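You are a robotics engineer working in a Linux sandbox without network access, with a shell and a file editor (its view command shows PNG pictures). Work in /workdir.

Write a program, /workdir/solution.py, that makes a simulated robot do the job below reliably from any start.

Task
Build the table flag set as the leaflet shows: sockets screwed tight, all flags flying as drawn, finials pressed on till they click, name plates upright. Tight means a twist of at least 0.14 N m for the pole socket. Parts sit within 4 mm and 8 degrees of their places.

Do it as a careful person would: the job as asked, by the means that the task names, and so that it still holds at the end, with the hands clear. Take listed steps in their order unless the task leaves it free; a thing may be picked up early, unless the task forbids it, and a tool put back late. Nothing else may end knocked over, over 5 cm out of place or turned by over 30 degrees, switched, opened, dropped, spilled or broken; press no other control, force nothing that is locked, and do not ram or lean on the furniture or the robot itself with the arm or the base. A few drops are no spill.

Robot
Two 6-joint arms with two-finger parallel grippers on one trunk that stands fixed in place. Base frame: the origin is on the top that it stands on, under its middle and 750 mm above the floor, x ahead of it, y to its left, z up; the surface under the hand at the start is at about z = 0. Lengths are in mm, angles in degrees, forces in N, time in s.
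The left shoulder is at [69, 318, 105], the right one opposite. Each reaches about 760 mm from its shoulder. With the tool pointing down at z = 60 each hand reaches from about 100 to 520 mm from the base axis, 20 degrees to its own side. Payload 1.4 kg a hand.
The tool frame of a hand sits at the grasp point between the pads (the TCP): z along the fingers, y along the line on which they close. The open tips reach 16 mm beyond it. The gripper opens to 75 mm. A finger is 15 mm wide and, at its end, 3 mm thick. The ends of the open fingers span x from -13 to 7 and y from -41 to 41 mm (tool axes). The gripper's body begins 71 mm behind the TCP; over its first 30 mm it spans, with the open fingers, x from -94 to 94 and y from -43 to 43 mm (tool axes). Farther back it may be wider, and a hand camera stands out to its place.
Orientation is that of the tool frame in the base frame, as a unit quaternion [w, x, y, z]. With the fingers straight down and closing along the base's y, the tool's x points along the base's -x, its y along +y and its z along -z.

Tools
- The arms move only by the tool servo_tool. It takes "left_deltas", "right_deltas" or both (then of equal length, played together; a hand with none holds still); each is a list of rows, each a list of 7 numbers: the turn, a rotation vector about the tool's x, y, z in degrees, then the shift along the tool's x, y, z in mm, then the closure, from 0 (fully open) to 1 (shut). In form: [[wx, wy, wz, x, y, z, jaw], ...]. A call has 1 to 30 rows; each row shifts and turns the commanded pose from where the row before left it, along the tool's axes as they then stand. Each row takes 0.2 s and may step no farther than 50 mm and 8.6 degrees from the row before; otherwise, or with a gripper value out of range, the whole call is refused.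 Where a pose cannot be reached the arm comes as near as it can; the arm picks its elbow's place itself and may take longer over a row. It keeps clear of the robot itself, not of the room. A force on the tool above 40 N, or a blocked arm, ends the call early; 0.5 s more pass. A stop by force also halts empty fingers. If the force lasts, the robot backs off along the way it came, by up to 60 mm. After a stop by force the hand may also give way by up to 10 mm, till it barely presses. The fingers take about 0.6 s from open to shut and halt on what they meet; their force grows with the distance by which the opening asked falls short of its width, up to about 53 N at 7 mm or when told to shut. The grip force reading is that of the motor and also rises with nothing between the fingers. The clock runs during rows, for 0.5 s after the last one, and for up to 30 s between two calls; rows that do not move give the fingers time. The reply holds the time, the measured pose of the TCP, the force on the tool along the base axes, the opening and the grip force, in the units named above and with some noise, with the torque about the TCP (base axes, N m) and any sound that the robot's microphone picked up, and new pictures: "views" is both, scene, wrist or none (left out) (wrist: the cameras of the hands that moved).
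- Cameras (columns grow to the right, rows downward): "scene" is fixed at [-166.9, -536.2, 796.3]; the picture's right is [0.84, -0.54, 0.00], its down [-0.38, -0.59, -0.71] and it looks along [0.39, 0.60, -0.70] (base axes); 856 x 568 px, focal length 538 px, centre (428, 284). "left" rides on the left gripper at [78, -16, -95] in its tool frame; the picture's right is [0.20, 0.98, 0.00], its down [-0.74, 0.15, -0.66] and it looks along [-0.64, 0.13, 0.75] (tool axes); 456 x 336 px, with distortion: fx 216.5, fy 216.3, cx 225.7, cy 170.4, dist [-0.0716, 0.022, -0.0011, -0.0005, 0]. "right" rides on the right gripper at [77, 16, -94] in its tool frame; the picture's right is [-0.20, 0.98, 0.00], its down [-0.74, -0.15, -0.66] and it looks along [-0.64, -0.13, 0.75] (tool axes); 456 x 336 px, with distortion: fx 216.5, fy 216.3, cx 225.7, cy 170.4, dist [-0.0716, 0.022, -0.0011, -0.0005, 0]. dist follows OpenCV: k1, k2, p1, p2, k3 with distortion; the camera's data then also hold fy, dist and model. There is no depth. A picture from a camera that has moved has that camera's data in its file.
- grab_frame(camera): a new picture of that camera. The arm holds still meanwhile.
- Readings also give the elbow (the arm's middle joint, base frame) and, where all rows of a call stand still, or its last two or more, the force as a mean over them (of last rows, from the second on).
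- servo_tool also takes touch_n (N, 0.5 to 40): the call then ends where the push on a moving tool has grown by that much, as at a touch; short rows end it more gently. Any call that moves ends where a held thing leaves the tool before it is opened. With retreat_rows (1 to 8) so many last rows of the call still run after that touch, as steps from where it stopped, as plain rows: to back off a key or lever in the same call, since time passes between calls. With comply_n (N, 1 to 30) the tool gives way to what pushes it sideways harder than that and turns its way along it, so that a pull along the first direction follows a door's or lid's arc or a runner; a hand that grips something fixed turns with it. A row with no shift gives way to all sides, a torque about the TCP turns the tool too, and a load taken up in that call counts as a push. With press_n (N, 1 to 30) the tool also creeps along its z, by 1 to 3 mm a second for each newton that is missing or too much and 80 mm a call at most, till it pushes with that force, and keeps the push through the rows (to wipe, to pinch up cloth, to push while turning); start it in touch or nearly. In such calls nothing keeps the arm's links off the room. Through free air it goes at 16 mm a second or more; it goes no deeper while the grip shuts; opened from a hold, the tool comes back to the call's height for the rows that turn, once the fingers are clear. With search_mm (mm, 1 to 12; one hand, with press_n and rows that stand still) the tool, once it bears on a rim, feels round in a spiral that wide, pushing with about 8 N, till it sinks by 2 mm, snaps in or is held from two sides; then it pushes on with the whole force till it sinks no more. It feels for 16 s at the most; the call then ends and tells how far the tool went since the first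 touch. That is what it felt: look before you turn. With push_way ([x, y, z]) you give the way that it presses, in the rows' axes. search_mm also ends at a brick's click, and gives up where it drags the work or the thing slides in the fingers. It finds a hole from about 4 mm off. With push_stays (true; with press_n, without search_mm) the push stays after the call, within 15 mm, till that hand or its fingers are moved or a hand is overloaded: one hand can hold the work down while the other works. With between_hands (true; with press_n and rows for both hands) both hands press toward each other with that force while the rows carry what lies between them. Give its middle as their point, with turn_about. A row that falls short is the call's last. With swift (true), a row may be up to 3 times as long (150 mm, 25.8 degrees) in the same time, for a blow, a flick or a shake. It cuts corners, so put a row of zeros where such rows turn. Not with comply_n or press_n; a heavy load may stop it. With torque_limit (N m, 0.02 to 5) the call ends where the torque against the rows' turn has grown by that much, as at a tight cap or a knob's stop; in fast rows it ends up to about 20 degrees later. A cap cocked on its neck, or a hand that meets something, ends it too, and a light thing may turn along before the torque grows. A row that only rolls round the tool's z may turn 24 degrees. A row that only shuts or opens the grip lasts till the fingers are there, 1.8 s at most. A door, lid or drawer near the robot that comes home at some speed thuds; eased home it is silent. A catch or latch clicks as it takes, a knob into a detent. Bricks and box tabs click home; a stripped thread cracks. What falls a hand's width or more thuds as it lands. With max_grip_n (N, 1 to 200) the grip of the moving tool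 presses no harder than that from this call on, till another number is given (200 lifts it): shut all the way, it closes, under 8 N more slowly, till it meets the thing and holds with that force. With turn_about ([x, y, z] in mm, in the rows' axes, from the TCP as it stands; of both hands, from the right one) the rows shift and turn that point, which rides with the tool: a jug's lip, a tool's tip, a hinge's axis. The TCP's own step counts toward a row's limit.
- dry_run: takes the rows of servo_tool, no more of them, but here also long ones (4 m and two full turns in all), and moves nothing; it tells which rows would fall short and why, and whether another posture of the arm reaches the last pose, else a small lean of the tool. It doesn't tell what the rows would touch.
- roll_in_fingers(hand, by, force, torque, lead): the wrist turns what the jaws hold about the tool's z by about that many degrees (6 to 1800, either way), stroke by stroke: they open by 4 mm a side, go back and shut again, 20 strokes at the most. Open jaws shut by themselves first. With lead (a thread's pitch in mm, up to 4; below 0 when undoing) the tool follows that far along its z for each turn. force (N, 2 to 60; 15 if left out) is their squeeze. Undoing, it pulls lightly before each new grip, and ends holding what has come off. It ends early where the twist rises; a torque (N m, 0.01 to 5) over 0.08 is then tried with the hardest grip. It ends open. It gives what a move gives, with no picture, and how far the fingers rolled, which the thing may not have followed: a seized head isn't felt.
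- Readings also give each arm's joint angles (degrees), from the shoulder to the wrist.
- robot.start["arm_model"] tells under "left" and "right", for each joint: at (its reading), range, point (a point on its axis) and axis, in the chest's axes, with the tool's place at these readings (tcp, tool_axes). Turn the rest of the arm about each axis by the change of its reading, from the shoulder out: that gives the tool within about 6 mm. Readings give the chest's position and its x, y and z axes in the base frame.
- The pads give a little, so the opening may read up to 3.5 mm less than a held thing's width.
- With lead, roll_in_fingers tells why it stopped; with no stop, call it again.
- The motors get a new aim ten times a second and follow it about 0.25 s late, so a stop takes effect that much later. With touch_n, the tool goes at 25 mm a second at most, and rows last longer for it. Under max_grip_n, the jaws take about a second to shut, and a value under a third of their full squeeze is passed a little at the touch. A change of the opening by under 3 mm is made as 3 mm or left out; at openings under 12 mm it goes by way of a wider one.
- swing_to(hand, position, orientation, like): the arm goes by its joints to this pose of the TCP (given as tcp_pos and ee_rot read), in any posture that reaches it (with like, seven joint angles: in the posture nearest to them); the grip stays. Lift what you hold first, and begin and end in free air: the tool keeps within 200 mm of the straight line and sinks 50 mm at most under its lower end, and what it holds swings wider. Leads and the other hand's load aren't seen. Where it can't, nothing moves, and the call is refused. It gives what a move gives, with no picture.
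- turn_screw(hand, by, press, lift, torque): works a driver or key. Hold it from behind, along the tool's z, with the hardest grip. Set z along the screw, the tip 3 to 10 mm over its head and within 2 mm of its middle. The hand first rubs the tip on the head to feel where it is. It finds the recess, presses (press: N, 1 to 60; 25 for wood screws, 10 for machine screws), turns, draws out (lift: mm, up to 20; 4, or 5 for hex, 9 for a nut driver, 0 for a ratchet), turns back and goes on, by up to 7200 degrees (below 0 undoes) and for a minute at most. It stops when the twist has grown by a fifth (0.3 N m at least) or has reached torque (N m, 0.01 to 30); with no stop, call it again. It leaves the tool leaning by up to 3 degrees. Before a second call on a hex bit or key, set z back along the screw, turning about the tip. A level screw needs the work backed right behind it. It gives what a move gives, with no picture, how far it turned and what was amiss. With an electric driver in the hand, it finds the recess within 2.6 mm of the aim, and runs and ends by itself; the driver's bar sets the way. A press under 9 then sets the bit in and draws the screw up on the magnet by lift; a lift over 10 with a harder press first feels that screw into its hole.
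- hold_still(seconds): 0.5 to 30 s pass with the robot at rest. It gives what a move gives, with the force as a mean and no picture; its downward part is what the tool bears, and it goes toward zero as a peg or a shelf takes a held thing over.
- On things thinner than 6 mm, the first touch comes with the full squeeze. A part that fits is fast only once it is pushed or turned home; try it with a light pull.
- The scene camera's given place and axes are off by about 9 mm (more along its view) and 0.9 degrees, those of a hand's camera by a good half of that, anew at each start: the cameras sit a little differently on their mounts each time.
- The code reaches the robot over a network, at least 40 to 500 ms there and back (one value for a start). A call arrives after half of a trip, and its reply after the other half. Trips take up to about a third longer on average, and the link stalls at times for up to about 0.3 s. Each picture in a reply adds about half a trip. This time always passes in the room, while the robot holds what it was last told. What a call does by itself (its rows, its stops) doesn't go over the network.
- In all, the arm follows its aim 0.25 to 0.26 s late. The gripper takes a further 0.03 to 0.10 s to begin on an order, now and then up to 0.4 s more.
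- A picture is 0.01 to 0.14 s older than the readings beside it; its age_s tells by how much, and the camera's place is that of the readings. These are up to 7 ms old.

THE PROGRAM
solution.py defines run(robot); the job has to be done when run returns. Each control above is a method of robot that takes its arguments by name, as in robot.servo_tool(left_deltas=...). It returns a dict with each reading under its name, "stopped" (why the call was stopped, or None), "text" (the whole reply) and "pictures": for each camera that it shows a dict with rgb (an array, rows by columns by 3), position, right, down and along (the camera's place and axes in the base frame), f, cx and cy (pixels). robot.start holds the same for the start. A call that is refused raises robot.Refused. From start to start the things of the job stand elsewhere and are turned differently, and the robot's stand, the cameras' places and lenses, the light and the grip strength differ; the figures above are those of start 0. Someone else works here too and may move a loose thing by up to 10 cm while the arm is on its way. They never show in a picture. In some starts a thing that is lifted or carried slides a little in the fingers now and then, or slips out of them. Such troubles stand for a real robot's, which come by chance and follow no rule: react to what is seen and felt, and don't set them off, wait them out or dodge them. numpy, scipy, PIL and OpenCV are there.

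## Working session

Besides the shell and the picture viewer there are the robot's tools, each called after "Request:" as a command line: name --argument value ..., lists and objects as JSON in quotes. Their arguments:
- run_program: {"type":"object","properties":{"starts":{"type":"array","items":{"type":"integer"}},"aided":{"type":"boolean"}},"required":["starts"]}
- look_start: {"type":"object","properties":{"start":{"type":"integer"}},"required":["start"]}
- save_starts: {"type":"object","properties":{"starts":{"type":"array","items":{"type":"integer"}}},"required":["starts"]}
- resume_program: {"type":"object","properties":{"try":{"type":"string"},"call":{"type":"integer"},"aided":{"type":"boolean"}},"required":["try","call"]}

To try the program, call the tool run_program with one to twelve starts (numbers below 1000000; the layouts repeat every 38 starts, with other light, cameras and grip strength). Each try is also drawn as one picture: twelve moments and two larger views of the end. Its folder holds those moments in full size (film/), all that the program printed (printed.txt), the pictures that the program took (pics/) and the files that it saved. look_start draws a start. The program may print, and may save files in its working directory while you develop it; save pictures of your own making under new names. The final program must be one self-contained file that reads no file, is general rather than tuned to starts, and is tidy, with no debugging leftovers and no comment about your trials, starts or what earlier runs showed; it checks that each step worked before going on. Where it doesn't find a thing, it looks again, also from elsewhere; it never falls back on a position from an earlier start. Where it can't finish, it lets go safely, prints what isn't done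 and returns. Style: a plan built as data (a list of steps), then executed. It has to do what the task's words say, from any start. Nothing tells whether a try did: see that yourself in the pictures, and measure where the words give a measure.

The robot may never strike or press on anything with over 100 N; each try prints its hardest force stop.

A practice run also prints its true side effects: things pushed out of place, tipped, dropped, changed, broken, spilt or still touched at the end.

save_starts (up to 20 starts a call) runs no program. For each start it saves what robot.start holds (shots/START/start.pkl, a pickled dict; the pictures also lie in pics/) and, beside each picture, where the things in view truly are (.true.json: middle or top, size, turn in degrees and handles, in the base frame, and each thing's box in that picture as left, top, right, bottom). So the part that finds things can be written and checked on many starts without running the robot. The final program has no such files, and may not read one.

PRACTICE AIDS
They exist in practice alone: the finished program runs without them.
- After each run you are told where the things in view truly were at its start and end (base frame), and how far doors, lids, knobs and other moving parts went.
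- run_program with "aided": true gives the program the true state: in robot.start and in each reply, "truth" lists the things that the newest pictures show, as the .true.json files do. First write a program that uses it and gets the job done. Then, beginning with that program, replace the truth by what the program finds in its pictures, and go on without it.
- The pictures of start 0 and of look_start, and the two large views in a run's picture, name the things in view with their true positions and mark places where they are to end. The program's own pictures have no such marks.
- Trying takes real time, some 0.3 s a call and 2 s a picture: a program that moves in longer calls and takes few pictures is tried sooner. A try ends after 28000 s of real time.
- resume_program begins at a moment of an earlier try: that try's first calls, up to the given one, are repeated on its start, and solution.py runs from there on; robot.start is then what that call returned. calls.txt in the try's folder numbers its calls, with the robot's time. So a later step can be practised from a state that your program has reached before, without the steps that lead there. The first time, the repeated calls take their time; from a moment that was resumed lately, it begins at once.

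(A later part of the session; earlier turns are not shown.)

```bash
cd /workdir && grep -h "pole measured\|^## stand the .* pole" runs/041_start*/out.txt | awk '/##/{printf "\n"; next} {gsub(/\[/," ");gsub(/\]/," "); printf "%.0f(%.1f) ", $5, sqrt($3*$3+$4*$4)}' | paste -sd'|' | fold -w 220; cat lg.py | head -30; cat t67.py | head -30
```

```text
|-0(1.5) -15(0.5) -14(1.3) -14(1.8) |-3(1.0) -15(0.5) 5(0.1) 6(0.4) |6(8.5) -5(0.5) 4(0.1) -5(0.4) |7(6.2) -9(0.2) -15(0.1) -15(0.3) |6(3.5) -1(1.0) |1(2.4) -6(0.2) -13(1.0) -15(0.7) |-2(1.4) -7(0.2) -5(0.6) -7(0.4) |-15
(3.4) 0(0.3) ||-3(0.6) -6(0.4) -9(0.5) -5(0.2) |3(10.0) -15(0.3) -6(1.1) -15(0.9) |-12(1.2) -15(0.1) -7(1.3) -11(0.1) |3(7.3) -5(0.1) -2(1.1) -5(0.2) |5(4.6) -15(1.7) -13(0.6) 17(0.5) ||-11(1.3) -5(0.4) -13(0.3) -15(0.2)
 |-0(0.5) -4(0.0) -12(0.4) -5(0.1) |-6(2.6) -3(0.7) -0(1.1) |4(8.6) -15(0.3) -15(0.4) -15(0.7) |-15(0.1) -15(0.2) -15(0.3) -15(0.4) |0(1.6) -0(0.4) |-6(1.5) -7(0.2) -6(0.3) -0(0.1) |-12(0.8) -15(0.7) -15(0.1) -15(2.2) |-
8(0.8) 1(0.5) |-1(0.9) -5(0.3) -6(0.2) 11(0.1) |-1(1.2) -8(0.0) -15(0.4) -15(0.1) |-11(1.6) 11(0.3) -4(0.4) -7(0.2) |-1(0.7) -15(0.8) 16(1.5) -8(1.1) |-8(2.6) -11(0.3) -6(1.1) 5(0.2) |-17(1.9) 9(2.0) -10(0.4) -7(0.6) |0(
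1.3) -2(1.4) 1(0.8) |1(2.9) -2(1.7) -0(2.0) -1(0.8) |-1(0.7) -3(0.6) -14(0.1) -6(0.1) |0(0.4) -9(0.9) -5(0.3) -10(0.3) |1(0.8) -14(0.3) -9(0.3) -6(0.8) |-15(1.5) -6(0.3) -15(0.8) -10(0.2) 
import build; build.build((),'S.py')
from S import *
import S,pickle
np.set_printoptions(precision=2,suppress=True,linewidth=190,legacy="1.25")
def qm(q): return Rotation.from_quat(np.roll(q,-1)).as_matrix()
def rd(r,h):
    a=r[h+'_joint angles']; m=-SIDES[h]; return np.array([m*a[0],a[1],a[3],a[4],m*(a[5]-90),m*a[6]])
def load(run): return pickle.load(open(f'/workdir/runs/{run}/log.pkl','rb'))
def aims(L,h):
    root=shift(60,300*SIDES[h]); T=None; out=[]
    for i,(n,k,r) in enumerate(L['calls']):
        if n=='swing_to' and k['hand']==h: T=pose(qm(k['orientation']),k['position']); out.append((i,0,solve_joints(root,T),rd(r,h),r))
        elif h+'_deltas' in k and T is not None:
            for row in k[h+'_deltas']: T=T@twist(row[3:6]+row[:3])
            out.append((i,len(k[h+'_deltas']),solve_joints(root,T),rd(r,h),r))
    return out
def unpack(d):
    v=View.__new__(View); v.__dict__.update(d); v.rgb=cv2.imdecode(d['png'],1); v.real=REAL; v.place(v.tool,v.camera,v.gains); return v
REAL=View(pickle.load(open('/workdir/shots/0/start.pkl','rb'))['pictures']['left']).real
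RUNS=['010_start1','010_start3']+['011_start%d'%k for k in (7,12,18,25,34,36)]
def place(v,B):
    b=B[0 if v.side>0 else 1]; t=links(b.root,b.true_joints(v.read,v.way),b.tool)[6]; v.place(t,t@b.camera,v.gains)
def calibrated(run):
    import os
    L=load(run); V=[unpack(d) for d in L['views']]; f=f'/workdir/v/B_{run}.pkl'
    if not os.path.exists(f):
        B=[Build(s,find_mount(s,[v for v in V[:28] if v.side==s])) for s in (1,-1)]
        for v in V: place(v,B)
        B,P,m=fit_builds(B,V[:28]); pickle.dump(([(b.side,b.mount,b.values) for b in B],P),open(f,'wb'))
    b,P=pickle.load(open(f,'rb')); B=[Build(*a) for a in b]
from fake import *
import sys
from mont import mont
ims=[]
for a in sys.argv[1:]:
    run,ck,k=a.split(':'); cell,R=start(run[:3]+'_start'+run[3:],int(ck))
    try: place_pole(cell,int(k))
    except Trouble as t: print(t)
    ims+=[R.shots[j] for j in (6,8,-2,-1)]
cv2.imwrite('v/a.png',mont([cv2.resize(i[::-1,::-1,::-1],(304,224)) for i in ims],4))
```

```bash
cd /workdir && python - <<'EOF'
from tt import *
print([c for c in vcalls('041_start68') if 420<c<456]); print([c for c in vcalls('041_start69') if 600<c<636])
EOF
BARE=1 python vq.py 45 4 041_start68:428,431,435,439:socket:45 041_start69:607,610,614,618:socket:45 2>&1 | tail -3; cat dev.py
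```

```text
[422, 424, 427, 430, 431, 434, 435, 438, 439, 441, 442, 448, 450, 451, 454]
[602, 604, 606, 609, 610, 613, 614, 617, 618, 621, 622, 628, 630, 631, 634]
    d=pickle.load(open(f'/workdir/runs/{run}/views/{call:04d}.pkl','rb')); v=unpack(d); v.things=[Thing(KINDS[n],p) for n,p,h in d['things']]; v.held=next((t for t,x in zip(v.things,d['things']) if x[2]),None); return v
                  ~~~~^^^^^^^^^^^^^^^^^^^^^^^^^^^^^^^^^^^^^^^^^^^^^^^^^^
FileNotFoundError: [Errno 2] No such file or directory: '/workdir/runs/041_start68/views/0428.pkl'
# development helpers, appended to the program in practice runs only
import pickle,time,sys,os,glob,json,io,traceback
np.set_printoptions(precision=2,suppress=True,linewidth=170)
class Logged:
    def __init__(s,robot): s.r=robot; s.start=robot.start; s.Refused=robot.Refused; s.log=[]; s.n=0; s.last=robot.start; s.truth=robot.start.get('truth')
    def __getattr__(s,name):
        if name.startswith('__'): raise AttributeError(name)
        def f(**k):
            r=getattr(s.r,name)(**k)
            if name!='dry_run': s.n+=1; s.last=r
            if r.get('truth'): s.truth=r['truth']
            s.log.append((name,k,{a:b for a,b in r.items() if a!='pictures'})); return r
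        return f
_look=Arm.look
def _logged_look(self):
    v=_look(self); v.call=self.robot.n; v.clock=self.reply['clock']; save_view(v,self); return v
Arm.look=_logged_look
def save_view(v,arm):
    d={k:getattr(v,k) for k in ('side','read','way','width','camera','tool','gains','call','clock')}; d['png']=cv2.imencode('.png',v.rgb)[1]
    d['things']=[(t.kind.name,t.pose.copy(),t is arm.held) for t in CELL[0].things[3:]] if CELL else []; d['truth']=arm.robot.truth
    os.makedirs('views',exist_ok=True); pickle.dump(d,open(f'views/{v.call:04d}.pkl','wb'))
CELL=[]
def _named():
    out={}
    for k,v in globals().items():
        if isinstance(v,type) and v.__module__==Arm.__module__ or isinstance(v,(Kind,Thing,Grips)): out[k]=v
        elif isinstance(v,(tuple,list)) and v and isinstance(v[0],(Kind,Thing,Grips)): out.update({f'{k}{i}':x for i,x in enumerate(v)})
    return out
def checkpoint(cell,index,label,state=None):
    ids={id(v):k for k,v in _named().items()}; ids[id(cell.robot)]='robot'
    class P(pickle.Pickler):
        def persistent_id(s,o): return ids.get(id(o))
    r=cell.robot.last
    for a in cell.arms: a.reply={k:v for k,v in a.reply.items() if k!='pictures'}
    with open(f'ck_{cell.robot.n:04d}.pkl','wb') as f:
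        pickle.dump((r['clock'],list(r['left_joint angles'])+list(r['right_joint angles']),cell.robot.n,index,label),f); P(f).dump((cell,state))
    print(f'== ck {cell.robot.n} clock {r["clock"]:.0f} cpu {time.process_time():.0f} next {index} {label}')
def restore(robot):
    r=robot.start; me=np.array(list(r['left_joint angles'])+list(r['right_joint angles'])); best=None
    for fn in sorted(glob.glob('/workdir/runs/*/ck_*.pkl')):
        try: c,q,n,i,l=pickle.load(open(fn,'rb'))
        except Exception: continue
        d=abs(c-r['clock'])*.2+np.abs(me-q).max()
        if best is None or d<=best[0]: best=(d,fn)
    named=_named(); named['robot']=robot
    class U(pickle.Unpickler):
        def persistent_load(s,k): return named[k]
    with open(best[1],'rb') as f:
        c,q,n,i,l=pickle.load(f); cell,state=U(f).load()
    robot.n=n; print('resumed',best,i,l)
    for a in cell.arms: a.riders=getattr(a,'riders',{}); a.take_readings(r)
    cell.busy=None
    for t in cell.things: t.pose=twist(untwist(t.pose))
    return cell,i,state
def begin(robot):
    robot=Logged(robot)
    cell,i,state=restore(robot) if robot.start['clock']>5 else (Cell(robot),0,None)
    CELL.append(cell); return cell,i,state
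def finish(cell):
    pickle.dump(dict(calls=cell.robot.log),open('log.pkl','wb')); print('end clock',cell.robot.last['clock'],'cpu',round(time.process_time()),'calls',cell.robot.n)
def truths(cell,*names):
    T=cell.robot.truth or []
    if not isinstance(T,list): T=sum([v if isinstance(v,list) else v['things'] for v in T.values()],[])
    out=[]
    for t in T:
        if any(n in t['name'] for n in names) and 'yaw' in t:
            s=(t['name'],t['centre'],t['yaw'],t['tilt'])
            if s not in out: out.append(s)
    return out
def state_line(arm,tag=''):
    r=arm.reply; n=arm.name
    print(tag,'part',arm.held.pose[:3,3] if arm.held else arm.tool[:3,3],'lag',arm.aim-arm.read,'F',r[n+'_wrist_force'],'T',r[n+'_wrist_torque'],'w',arm.width,[l for l in r['text'].split('\n') if not l.startswith(('left','right','chest','clock'))])
def raw(arm,rows,**k):
    jaw=float(np.clip(1-arm.opening/OPENING,0,1))
    arm.take_readings(arm.robot.servo_tool(**{arm.name+'_deltas':[[*map(float,r),jaw] for r in rows]},**k))
def read_way(arm,way):
    """true direction -> direction in the rows' axes"""
    t=links(arm.stated_root,arm.build.read_joints(arm.solve(np.array([arm.tool,nudge(arm.tool,np.r_[way*2,0,0,0])])),0))[:,6]
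    return unit((inverse(t[0])@t[1])[:3,3])
```

```bash
cd /workdir && cat > t85.py <<'EOF'
from vv import *
ims=[]
for a in sys.argv[1:]:
    run,cs=a.split(':'); run=run if 'start' in run else '041_start'+run
    for c in cs.split(','):
        v=vload(run,int(c)); im=np.clip(v.rgb*v.gains*1.15,0,255).astype(np.uint8)[::-1,::-1,::-1].copy()
        cv2.putText(im,f'{run[-2:]} {c}',(3,12),0,.45,(255,255,0),1); ims.append(im)
cv2.imwrite('v/a.png',mont(ims,3))
EOF
python t85.py 68:427,431,430 69:606,610,609
```

```text
(no output)
```

View /workdir/v/a.png

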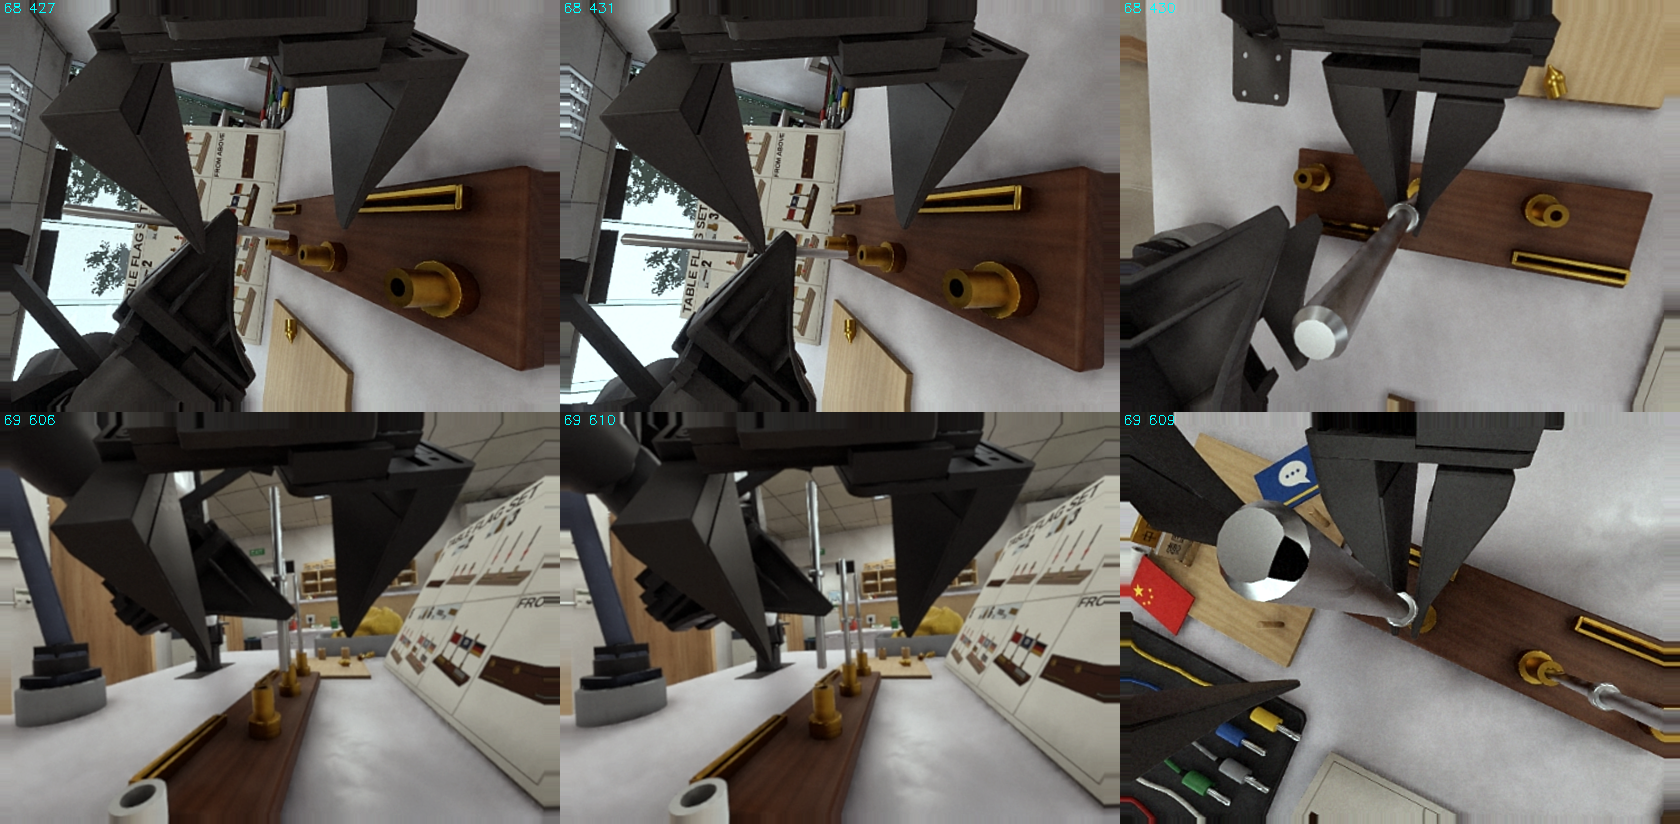

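```bash
cd /workdir && python t85.py 68:539,565,484 69:671,675,609 67:731,858,502
```

```text
(no output)
```

View /workdir/v/a.png

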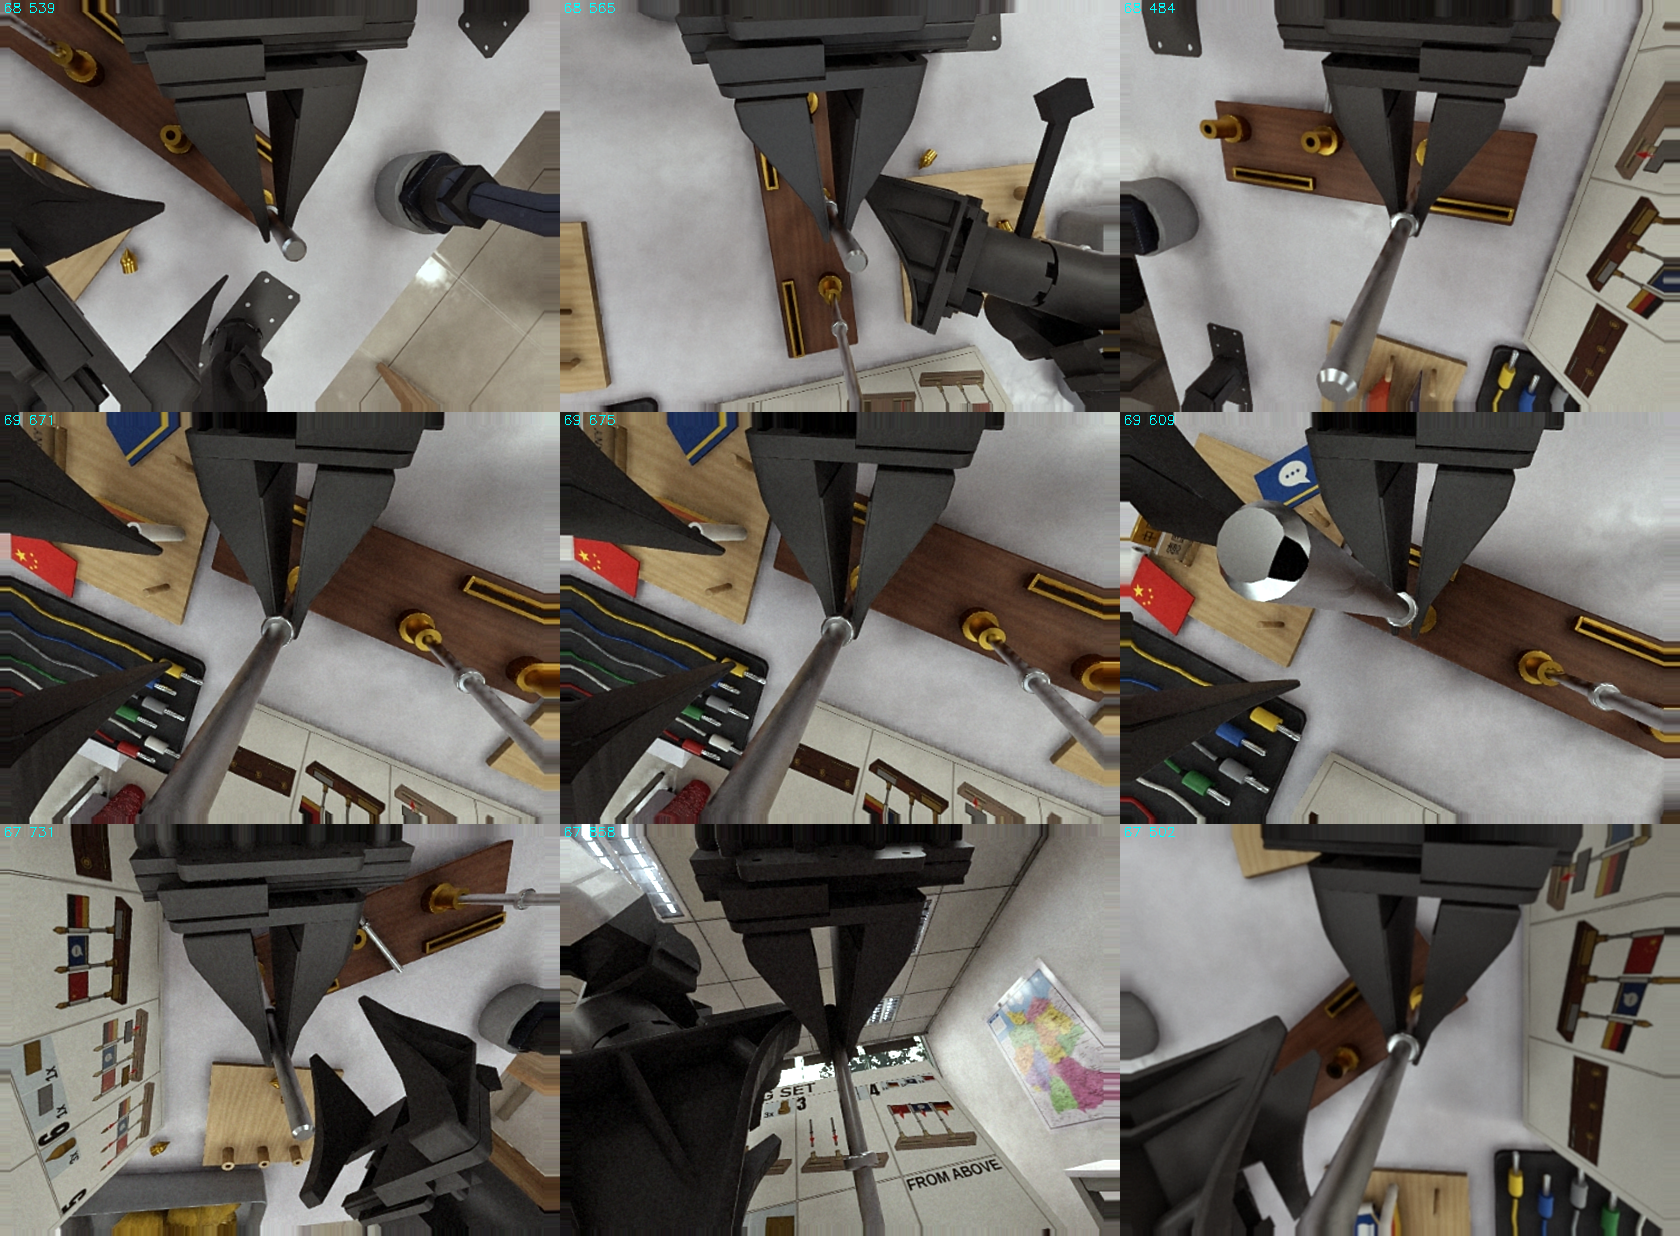

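```bash
cd /workdir && cat > t86.py <<'EOF'
# dataset of side watches: (run, call, view, empty, believed pole, believed socket, true foot height over the true socket's mouth)
from vv import *
from tt import truth_at
import re
D=[]
for run in sorted(os.path.basename(p) for p in glob.glob('runs/041_start*')):
    cs=calls(run); prev=[]
    for c in cs:
        d=pickle.load(open(f'runs/{run}/views/{c:04d}.pkl','rb'))
        heldpole=[p for n,p,h in d['things'] if n=='pole' and h]
        prev.append((c,d['side'],d['read'],heldpole[0] if heldpole else None,d))
    for i in range(2,len(prev)):
        c,side,read,hp,d=prev[i]; c0,side0,read0,hp0,d0=prev[i-1]
        if hp0 is None or side==side0 or c-c0!=1 or hp0[2,3]<40 or lean(hp0)>20: continue
        es=[p for p in prev[max(0,i-12):i-1] if p[1]==side and np.abs(p[2]-read).max()<0.3]
        if not es: continue
        socks=[p for n,p,h in d['things'] if n=='socket']; s=min(socks,key=lambda s:length(s[:2,3]-hp0[:2,3]))
        if length(s[:2,3]-hp0[:2,3])>12: continue
        pole=min((p for n,p,h in d['things'] if n=='pole'),key=lambda p:length(p[:3,3]-hp0[:3,3]))
        T=[t for t in truth_at(run,c) if t['name']=='flag pole' and 'yaw' in t]; t=max(T,key=lambda t:t['centre'][2])
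        D.append(dict(run=run,call=c,empty=es[0][0],own=c0,pole=pole,socket=s,true=t['centre'][2]-79-60,tilt=t['tilt'],believed=pole[2,3]-s[2,3]-38))
pickle.dump(D,open('v/side.pkl','wb'))
last=None
for d in D:
    if (d['run'],d['empty'])!=last: print(); print(d['run'][-2:],d['empty'],end=': ')
    last=(d['run'],d['empty']); print(f"{d['call']} b{d['believed']:.0f} t{d['true']:.0f}",end='; ')
EOF
sed -i '3i import os' t86.py; python t86.py
```

```text
63 471: 475 b13 t14; 478 b3 t5; 482 b4 t20; 
63 475: 486 b3 t33; 
63 519: 523 b13 t13; 527 b4 t7; 531 b4 t22; 
63 523: 534 b4 t16; 
63 547: 551 b12 t19; 554 b4 t5; 558 b3 t8; 562 b4 t5; 
63 576: 580 b11 t18; 584 b4 t4; 588 b3 t13; 592 b4 t29; 
63 630: 634 b12 t19; 638 b3 t3; 
67 499: 503 b14 t16; 507 b1 t1; 511 b3 t9; 515 b8 t28; 
67 554: 558 b11 t10; 562 b4 t5; 566 b2 t10; 570 b5 t19; 
67 614: 618 b11 t12; 622 b-2 t13; 
67 668: 672 b13 t15; 676 b2 t8; 680 b1 t13; 684 b4 t25; 
67 728: 732 b11 t14; 736 b4 t5; 740 b0 t15; 744 b5 t27; 
67 790: 794 b14 t15; 798 b3 t17; 802 b7 t35; 806 b8 t43; 
67 851: 855 b10 t13; 859 b3 t3; 863 b2 t7; 866 b5 t12; 
67 902: 906 b11 t16; 909 b4 t4; 913 b4 t19; 917 b4 t32; 
68 427: 431 b12 t14; 435 b3 t15; 439 b7 t24; 442 b4 t34; 
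68 487: 491 b12 t13; 495 b4 t4; 
68 491: 499 b3 t8; 503 b4 t20; 
68 536: 540 b13 t8; 544 b2 t2; 548 b-1 t3; 
68 562: 566 b11 t15; 570 b1 t2; 574 b3 t18; 578 b1 t32; 
68 614: 618 b13 t13; 622 b4 t19; 626 b4 t35; 629 b5 t50; 
69 511: 515 b12 t12; 519 b4 t5; 
69 555: 559 b10 t11; 563 b4 t11; 567 b5 t19; 571 b5 t25; 
69 606: 610 b14 t16; 
69 614: 618 b4 t33; 622 b4 t48; 
69 668: 672 b12 t16; 676 b3 t15; 
73 433: 437 b12 t11; 441 b1 t2; 445 b3 t9; 449 b5 t17; 
73 484: 487 b13 t13; 491 b5 t6; 495 b4 t13; 499 b4 t28; 
73 533: 536 b12 t13; 540 b3 t15; 544 b4 t5; 548 b4 t9; 
75 471: 475 b9 t9; 479 b6 t5; 483 b2 t18; 487 b5 t3; 
75 528: 532 b11 t14; 536 b4 t14; 540 b4 t25; 544 b5 t32; 
75 580: 584 b14 t15; 588 b-2 t14; 592 b8 t16; 596 b6 t23; 
77 384: 388 b14 t14; 392 b3 t3; 396 b5 t6; 
77 433: 437 b13 t15; 441 b3 t4; 445 b3 t6; 448 b3 t5; 
77 490: 494 b11 t12; 498 b4 t4; 501 b4 t7; 505 b3 t20; 
78 402: 406 b12 t14; 410 b2 t3; 414 b4 t13; 418 b3 t19; 
78 455: 459 b12 t13; 463 b3 t3; 467 b4 t19; 470 b4 t27; 
78 506: 510 b12 t14; 514 b1 t18; 517 b4 t26; 521 b4 t42; 
```

```bash
cd /workdir && cat src/d_vision.py
```

```text
# ---------------------------------------------------------------- pictures

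FOCAL, CENTRE, FRAME = 240.0, np.array([279.5, 205.5]), (560, 412)


def straighten(picture):
    """A hand camera's picture without its distortion, and which of its pixels are real."""
    lens = np.array([[picture["f"], 0, picture["cx"]], [0, picture.get("fy", picture["f"]), picture["cy"]], [0, 0, 1]])
    ideal = np.array([[FOCAL, 0, CENTRE[0]], [0, FOCAL, CENTRE[1]], [0, 0, 1]])
    u, v = cv2.initUndistortRectifyMap(lens, np.array(picture.get("dist", [0.0] * 5)), None, ideal, FRAME, cv2.CV_32FC1)
    rgb = np.ascontiguousarray(picture["rgb"])
    real = (u > 1) & (u < rgb.shape[1] - 2) & (v > 1) & (v < rgb.shape[0] - 2)
    return cv2.remap(rgb, u, v, cv2.INTER_CUBIC, borderMode=cv2.BORDER_REPLICATE), real


def sample(image, pixels):
    """The image's values at pixels (rows x columns x 2), 0 outside it."""
    return cv2.remap(image, pixels.astype(np.float32), None, cv2.INTER_LINEAR)


def to_pixels(points):
    return np.where(points[..., 2:] > 15, points[..., :2] / np.maximum(points[..., 2:], 15) * FOCAL + CENTRE, -9)


def to_rays(pixels):
    return np.concatenate([(pixels - CENTRE) / FOCAL, np.ones(pixels.shape[:-1] + (1,))], -1)


class View:
    """A picture with the camera's pose and the pieces of the robot that may hide things in it."""
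    sway = 0.6  # how far the camera may be from its place

    def __init__(self, picture):
        self.rgb, self.real = straighten(picture)

    def place(self, tool, camera, gains):
        self.tool, self.camera, self.gains, self.maps = tool, camera, np.float32(gains), {}
        self.covers = gripper_pieces(tool, self.width)
        self.open = np.uint8(255) * self.open_area(2)

    def moved(self, change, sway):
        """The same view with the camera moved, and known to be within sway of there."""
        other = copy.copy(self)
        other.tool, other.camera, other.sway = change @ self.tool, change @ self.camera, sway
        other.covers = [(solid, change @ T) for solid, T in self.covers]
        return other

    def without(self, things):
        """The same view, with no say about the pixels that these things explain."""
        other = copy.copy(self)
        other.open = np.uint8(255) * self.open_area(1, [piece for thing in things for piece in thing.pieces()]) & self.open
        return other

    def behind(self, arm):
        """The same view, with the other arm's hand in it."""
        other = copy.copy(self)
        other.covers = self.covers + gripper_pieces(arm.tool, arm.width)
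        other.open = np.uint8(255) * other.open_area(2)
        return other

    def votes(self, colour, pixels):
        """For each pixel a vote from -1 to 1 on the colour, and how much say it has."""
        if colour not in self.maps:
            self.maps[colour] = np.uint8(255 * likeness(self.rgb * self.gains, colour))
        say = sample(self.open, pixels) / np.float32(255)
        return (sample(self.maps[colour], pixels) / np.float32(127.5) - 1) * say, say

    def pixels(self, points):
        return to_pixels(carry(inverse(self.camera), points))

    def shows(self, points):
        """The share of the points that lie in the open part of the picture."""
        return sample(self.open, self.pixels(points)[None]).mean() / 255

    def paint(self, canvas, solid, T, value=1, corner=(0, 0)):
        """Fills the piece's shape in a canvas whose first pixel is the picture's pixel corner."""
        corners = carry(inverse(self.camera) @ T, solid.corners)
        if corners[:, 2].max() > 25:
            flat = to_pixels(corners if corners[:, 2].min() >= 20 else clip_near(corners)) - corner
            cv2.fillConvexPoly(canvas, cv2.convexHull(np.round(flat * 8).astype(np.int32)), value, shift=3)

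    def open_area(self, margin, blockers=()):
        """The pixels that show the room, at least margin from the robot and the blockers."""
        hidden = (~self.real).astype(np.uint8)
        for solid, T in self.covers + list(blockers):
            self.paint(hidden, solid, T)
        return cv2.dilate(hidden, np.ones((2 * margin + 1,) * 2, np.uint8)) == 0

    def depth(self, rays, blockers=()):
        """The depth at which each ray meets the robot or one of the blockers, given as (solid, pose)."""
        nearest = np.full(rays.shape[:-1], np.inf)
        ways = unit(rays.reshape(-1, 3))
        for solid, T in self.covers + list(blockers):
            eye = inverse(T) @ self.camera
            towards = (solid.middle - eye[:3, 3]) @ eye[:3, :3]
            if (ways @ towards).max() > np.sqrt(max(towards @ towards - solid.radius ** 2, 0)) - 1e-6 or length(towards) < solid.radius:
                nearest = np.minimum(nearest, solid.entry(eye[:3, 3], rays @ eye[:3, :3].T))
        return nearest


@dataclass
class Outline:
    """Points on a thing's outline in one view, and the picture's edges that lie across each."""
    points: np.ndarray
    pixels: np.ndarray
    normals: np.ndarray
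    piece: np.ndarray
    edges: np.ndarray = None
    strengths: np.ndarray = None


def trace(solids, T, view, blockers):
    """The part of the outline of solids at pose T that the view can show."""
    to_camera = inverse(view.camera) @ T
    found = []
    for index, solid in enumerate(solids):
        corners = carry(to_camera, solid.corners)
        if solid.colour is None or corners[:, 2].max() < 25:
            continue
        if corners[:, 2].min() < 20:
            corners = clip_near(corners)
        ring = corners[cv2.convexHull(to_pixels(corners).astype(np.float32), returnPoints=False)[:, 0]]
        flat = to_pixels(ring)
        sides = np.roll(flat, -1, 0) - flat
        ends = np.cumsum(length(sides))
        along = np.arange(0.7, ends[-1], np.clip(ends[-1] / 60, 1.5, 7))
        side = np.searchsorted(ends, along)
        share = (1 - (ends[side] - along) / length(sides[side]))[:, None]
        pixels = flat[side] + share * sides[side]
        depth = 1 / ((1 - share) / ring[side, 2:] + share / np.roll(ring, -1, 0)[side, 2:])
        found.append(np.column_stack([pixels, depth, unit(sides[side])[:, ::-1] * (1, -1), np.full(len(side), index)]))
    found = np.concatenate(found + [np.zeros((0, 6))])
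    found = found[(np.abs(found[:, :2] - CENTRE) < CENTRE - 3).all(1)]
    found = found[view.real[found[:, 1].astype(int), found[:, 0].astype(int)]]
    pixels, depth, normals, piece = found[:, :2], found[:, 2], found[:, 3:5], found[:, 5].astype(int)
    rays = to_rays(np.stack([pixels + 2.5 * normals, pixels - 2.5 * normals, pixels + 0.8 * normals]))
    keep = np.ones(len(found), bool)
    eye = inverse(to_camera)
    for index, solid in enumerate(solids):
        alike = np.array([other.colour == solid.colour != "rim" for other in solids])[piece]
        keep &= (solid.entry(eye[:3, 3], rays[2] @ eye[:3, :3].T) >= np.where(alike, np.inf, depth - 0.5)) | (piece == index)
    if keep.any():
        keep &= (view.depth(rays[:2], blockers) > depth - 2).all(0)
    return Outline(carry(eye, rays_at(pixels, depth)[keep]), pixels[keep], normals[keep], piece[keep])


def rays_at(pixels, depth):
    return to_rays(pixels) * depth[:, None]


def clip_near(corners, near=20.0):
    """The corners of what is left of a convex piece beyond the camera's near plane."""
    front, behind = corners[corners[:, 2] >= near][:, None], corners[corners[:, 2] < near][None]
    cuts = front + (behind - front) * (front[..., 2:] - near) / (front[..., 2:] - behind[..., 2:])
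    return np.concatenate([front[:, 0], cuts.reshape(-1, 3)])


def find_edges(outline, solids, view, reach):
    """Notes the four likeliest edges across each outline point, weighed by the colours beside them."""
    steps = np.arange(-reach - 3, reach + 3.1, 0.5)
    across = outline.pixels[:, None] + outline.normals[:, None] * steps[:, None]
    along = outline.normals[:, None, ::-1] * (0.8, -0.8)
    profile = sum(sample(view.rgb, across + k * along).astype(np.float32) for k in (-1, 0, 1)) / 3
    slope = length(profile[:, 7:-5] - profile[:, 5:-7])
    level = length(profile[:, 6:-6]) + 60
    strength = slope / (slope + 0.06 * level)
    colours = np.array([solid.colour or "" for solid in solids])[outline.piece]
    for colour in set(colours) & set(COLOURS):
        rows = colours == colour
        share = likeness(profile[rows] * view.gains, colour)
        inside, outside = np.maximum(share[:, :-12], share[:, 3:-9]), (share[:, 12:] + share[:, 10:-2]) / 2
        strength[rows] *= (0.12 + 0.88 * inside) * (1 - (0 if colour == "pale" else 0.8) * outside)
    before, here, after = slope[:, :-2], slope[:, 1:-1], slope[:, 2:]
    peaks = np.where((here > before) & (here >= after), strength[:, 1:-1], 0)
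    places = steps[7:-7] + 0.25 * (before - after) / np.minimum(before + after - 2 * here, -1e-6)
    best = np.argsort(-peaks, 1)[:, :4]
    outline.strengths = np.take_along_axis(peaks, best, 1)
    outline.edges = np.where(outline.strengths > 0, np.take_along_axis(places, best, 1), 0)


def outline_motion(outline, T, view, centre):
    """How far each outline point moves across its edge (pixels) for each part of a nudge of T round the centre."""
    world = carry(T, outline.points)
    local = carry(inverse(view.camera), world)
    pull = np.column_stack([outline.normals, -(outline.normals * local[:, :2]).sum(1) / local[:, 2]])
    pull = (pull * FOCAL / local[:, 2:]) @ view.camera[:3, :3].T
    return np.column_stack([pull, np.radians(np.cross(world - centre, pull))])


@dataclass
class Fit:
    pose: np.ndarray
    support: float = 0.0
    count: int = 0
    spread: np.ndarray = None


def fit_outline(solids, start, views, slack, blockers=(), reaches=(6, 3, 2), prior=None, pivot=(0, 0, 0)):
    """Moves solids from the start pose till their outline lies on the pictures' edges.

    slack is how far (mm and degrees, outer axes, round the pivot) the pose may be from the prior.
    The fit's support is the share of the outline that lies on an edge."""
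    T, prior, about = start, start if prior is None else prior, shift(*pivot)
    weights = np.concatenate([1 / np.asarray(slack, float) ** 2, np.repeat([1 / view.sway ** 2 for view in views], 3)])
    state, result = np.zeros(len(weights)), Fit(start, spread=np.asarray(slack, float))
    for reach in reaches:
        rows, edges, strengths = [], [], []
        for k, view in enumerate(views):
            outline = trace(solids, T, view, blockers)
            if len(outline.points) < 4:
                continue
            find_edges(outline, solids, view, reach + (1 if len(views) > 1 else 0))
            motion = outline_motion(outline, T, view, (T @ about)[:3, 3])
            rows.append(np.zeros((len(motion), len(weights))))
            rows[-1][:, :6], rows[-1][:, 6 + 3 * k:9 + 3 * k] = motion, motion[:, :3]
            edges.append(outline.edges)
            strengths.append(outline.strengths)
        if not rows:
            return Fit(T, spread=result.spread)
        rows, edges, strengths = map(np.concatenate, (rows, edges, strengths))
        away = np.concatenate([offset(T @ about, prior @ about), np.zeros(3 * len(views))])
        state[:6] = 0
        for blur in np.geomspace(reach / 1.6, max(0.45, reach / 5), 6):
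            belief = strengths * np.exp(-0.5 * ((edges - (rows @ state)[:, None]) / blur) ** 2)
            trust = belief.sum(1) / (belief.sum(1) + 0.15)
            target = (belief * edges).sum(1) / (belief.sum(1) + 1e-9)
            weighted = rows.T * (trust / (1.5 * blur) ** 2)
            normal = weighted @ rows + np.diag(weights)
            state = np.linalg.solve(normal, weighted @ target - weights * away)
        T = nudge(T @ about, state[:6]) @ inverse(about)
        close = (strengths * np.exp(-0.5 * ((edges - (rows @ state)[:, None]) / 0.8) ** 2)).max(1)
        result = Fit(T, float(np.minimum(close / 0.45, 1).mean()), len(rows), np.sqrt(np.diag(np.linalg.inv(normal))[:6]))
    return result


def best_shift(solids, T, views, reach):
    """The pose moved, by up to reach and without turning, to where the outline of the solids lies best on the views' edges."""
    steps = np.arange(-reach, reach + 0.1, reach / 20)
    moves = np.column_stack(grid(steps, steps, steps))
    worth = -0.06 * (length(moves) / reach) ** 2
    for view in views:
        bare = copy.copy(view)
        bare.covers = []
        outline = trace(solids, T, bare, ())
        if len(outline.points) > 8:
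            middle = carry(T, outline.points).mean(0)
            slides = view.pixels(middle + moves) - view.pixels([middle])
            span = int(min(np.abs(slides).max(), 40)) + 1
            pixels = outline.pixels[:, None] + np.column_stack(grid(*[np.arange(-span, span + 1)] * 2))[:, ::-1]
            across, along = (length(sample(view.rgb, pixels + way[:, None]).astype(np.float32) - sample(view.rgb, pixels - way[:, None]))
                             for way in (0.8 * outline.normals, outline.normals[:, ::-1] * (0.8, -0.8)))
            slope = np.maximum(across - along, 0)
            votes = (slope / (slope + 0.08 * (length(sample(view.rgb, pixels).astype(np.float32)) + 60)) - 0.2) * sample(view.open, pixels) / 255
            scores = cv2.dilate(np.float32(votes.mean(0).reshape(2 * span + 1, -1)), np.ones((1 + 2 * (len(views) > 1),) * 2, np.uint8))
            worth += sample(cv2.GaussianBlur(scores, (0, 0), 0.6), (slides + span).reshape(len(steps), -1, 2)).ravel()
    return shift(*moves[worth.argmax()]) @ T
```

```bash
cd /workdir && cat > t87.py <<'EOF'
from vv import *
import types
D=pickle.load(open('v/side.pkl','rb'))
out=[]
for d in D:
    v,e=vload(d['run'],d['call']),vload(d['run'],d['empty'])
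    own=vload(d['run'],d['own']); e.camera=v.camera
    me=types.SimpleNamespace(); s=d['socket']; part=Thing(POLE,d['pole'])
    across=np.column_stack(grid(*[np.arange(-18,18.1,1.5)]*2))@v.camera[:3,:2].T
    starts=shift(*across.T)@s
    fits=[fit_outline(SOCKET.drawn,st,[v],(3,3,3,.05,.05,.05),part.pieces(),(4,3,2)) for st in (s,starts[(agreement(SOCKET,starts,[v],2)-length(across)/200).argmax()])]
    fit=max(fits,key=lambda f:f.support+agreement(SOCKET,f.pose[None],[v])[0])
    v,e=[x.moved(s@inverse(fit.pose),.2) for x in (v,e)]
    # true slide put in, so that each case starts from the truth
    known=d['pole']@shift(z=d['true']-d['believed'])
    arm=types.SimpleNamespace(tool=own.tool,grasp=inverse(known)@own.tool)
    ins=types.SimpleNamespace(arm=arm,part=Thing(POLE,known),place=lambda:np.array([0,0,d['true']]))
    import io,contextlib
    with contextlib.redirect_stdout(io.StringIO()):
        try: p=PoleInsertion.seen_pole(ins,v,e)
        except Unseen: p=known
    d.update(cam=v.camera,seen=p,tool=own.tool); out.append(d)
pickle.dump(out,open('v/side2.pkl','wb'))
EOF
python t87.py; cat > t88.py <<'EOF'
from vv import *
D=pickle.load(open('v/side2.pkl','rb'))
def pair(d):
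    v,e=vload(d['run'],d['call']),vload(d['run'],d['empty']); v=v.moved(d['cam']@inverse(v.camera),.2); e=e.moved(d['cam']@inverse(e.camera),.2); return v,e
if __name__=='__main__':
    ims=[]
    for d in D[::4]:
        v,e=pair(d); hs=np.arange(25,-25,-.25); px=np.stack([along_poles(v,d['seen'][None],hs,o)[0] for o in np.arange(-8,8,.25)],1)
        a,b=[np.clip(sample(x.rgb,px)*1.3,0,255).astype(np.uint8)[...,::-1] for x in (v,e)]; ch=np.uint8(255*changes(v,e,px))
        im=np.hstack([a,b,np.dstack([ch]*3)]); im[100,::4]=(0,255,0); cv2.putText(im,f"{d['run'][-2:]} {d['call']}",(3,12),0,.45,(255,255,0),1); ims.append(im)
    cv2.imwrite('v/a.png',mont(ims,8))
EOF
python t88.py
```

```text
(no output)
```

View /workdir/v/a.png

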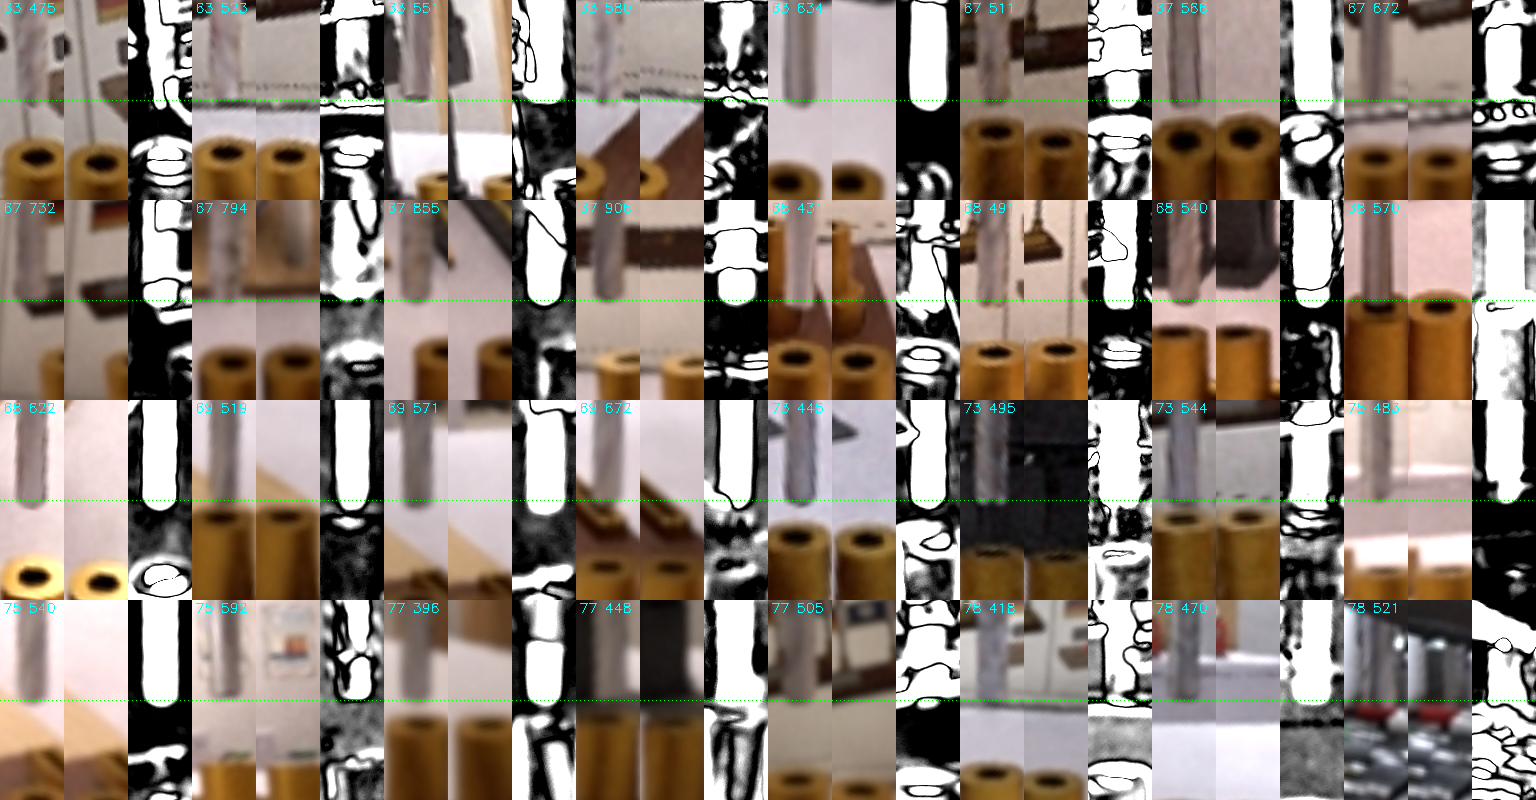

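```bash
cd /workdir && cat > t89.py <<'EOF'
from t88 import *
import types,io,contextlib
def laid_over(view, other):
    """Another picture from nearly the same place, warped and brightened so that its background covers the view's."""
    here, there = (cv2.cvtColor(each.rgb, cv2.COLOR_RGB2GRAY) for each in (view, other))
    points = cv2.goodFeaturesToTrack(here, 300, 0.01, 6, mask=view.open)
    tracked, found, _ = cv2.calcOpticalFlowPyrLK(here, there, points, None, winSize=(13, 13), maxLevel=2)
    warp = cv2.findHomography(tracked[found > 0], points[found > 0], cv2.RANSAC, 0.6)[0]
    rgb = cv2.warpPerspective(other.rgb, warp, FRAME, flags=cv2.INTER_CUBIC, borderMode=cv2.BORDER_REPLICATE)
    o=copy.copy(view); o.rgb=np.float32(rgb*np.median(((view.rgb + 5.0) / (rgb + 5.0))[view.open > 0], 0)); return o
def foot_slide(view, empty, pole, clip=0.12):
    slides=np.arange(-15,25,.5)
    heights = slides - 3.3 * abs(np.tan(np.arcsin(unit(view.camera[:3, 3] - pole[:3, 3]) @ pole[:3, Z])))
    pixels = np.stack([along_poles(view, pole[None], heights, out)[0] for out in (-2, -1, 0, 1, 2)])
    here, there = (np.float32(sample(each.rgb, pixels)) for each in (view, empty))
    steel = np.median(here[:, slides > 12], 1)[:, None]
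    level=length(here)+60
    votes = np.clip((length(here - there) - 0.7*length(here - steel)) / level / clip, -1, 1).mean(0)*sample(view.open,pixels).mean(0)/255
    return slides,np.cumsum(votes[::-1])[::-1]
if __name__=='__main__':
    errs=[];ims=[];sc=[]
    for i,d in enumerate(D):
        v,e=pair(d); e2=laid_over(v,e); row=[]
        for off in (0,-6,8):
            s,m=foot_slide(v,e2,d['seen']@shift(z=off)); row.append(s[(m-(s/4)**2/2).argmax()]+off)
        errs.append(row)
        arm=types.SimpleNamespace(tool=d['tool'],grasp=inverse(d['seen'])@d['tool']); ins=types.SimpleNamespace(arm=arm,part=Thing(POLE,d['seen']),place=lambda:np.array([0,0,d['true']]))
        o=io.StringIO()
        with contextlib.redirect_stdout(o):
            for x in (e,e2):
                try: PoleInsertion.seen_pole(ins,v,x)
                except Unseen: pass
        sc.append([[float(l.split()[k]) for k in (4,6)] for l in o.getvalue().splitlines()])
        if max(map(abs,row))>3: print(d['run'][-2:],d['call'],row)
        if i%4==0:
            hs=np.arange(25,-25,-.25); px=np.stack([along_poles(v,d['seen'][None],hs,o)[0] for o in np.arange(-8,8,.25)],1)
            a,b=[np.clip(sample(x.rgb,px)*1.3,0,255).astype(np.uint8)[...,::-1] for x in (v,e2)]; ch=np.uint8(255*changes(v,e2,px))
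            im=np.hstack([a,b,np.dstack([ch]*3)]); im[int(100-4*row[0]),::4]=(0,255,0); cv2.putText(im,f"{d['run'][-2:]} {d['call']}",(3,12),0,.45,(255,255,0),1); ims.append(im)
    errs=np.array(errs); print(errs.mean(0),errs.std(0)); sc=np.array(sc); print(sc.mean(0),np.sort(sc[:,0,0]-sc[:,0,1])[:10],np.sort(sc[:,1,0]-sc[:,1,1])[:10])
    cv2.imwrite('v/a.png',mont(ims,8))
EOF
python t89.py
```

```text
63 486 [-5.0, -16.5, -3.0]
63 592 [-1.0, -6.5, 8.0]
67 806 [0.5, 0.5, 3.5]
68 503 [-6.5, -6.5, 11.5]
68 578 [9.5, 9.5, 9.0]
69 618 [0.0, -8.5, 0.0]
69 622 [-9.0, -9.5, -6.0]
[-0.02 -0.27  0.39] [1.62 2.36 1.78]
[[18.68 10.85]
 [21.51 12.18]] [0.2 0.6 0.9 1.1 1.4 1.4 1.5 2.2 2.3 2.3] [1.  1.2 2.1 2.6 3.3 3.3 3.4 3.5 3.5 3.6]
```

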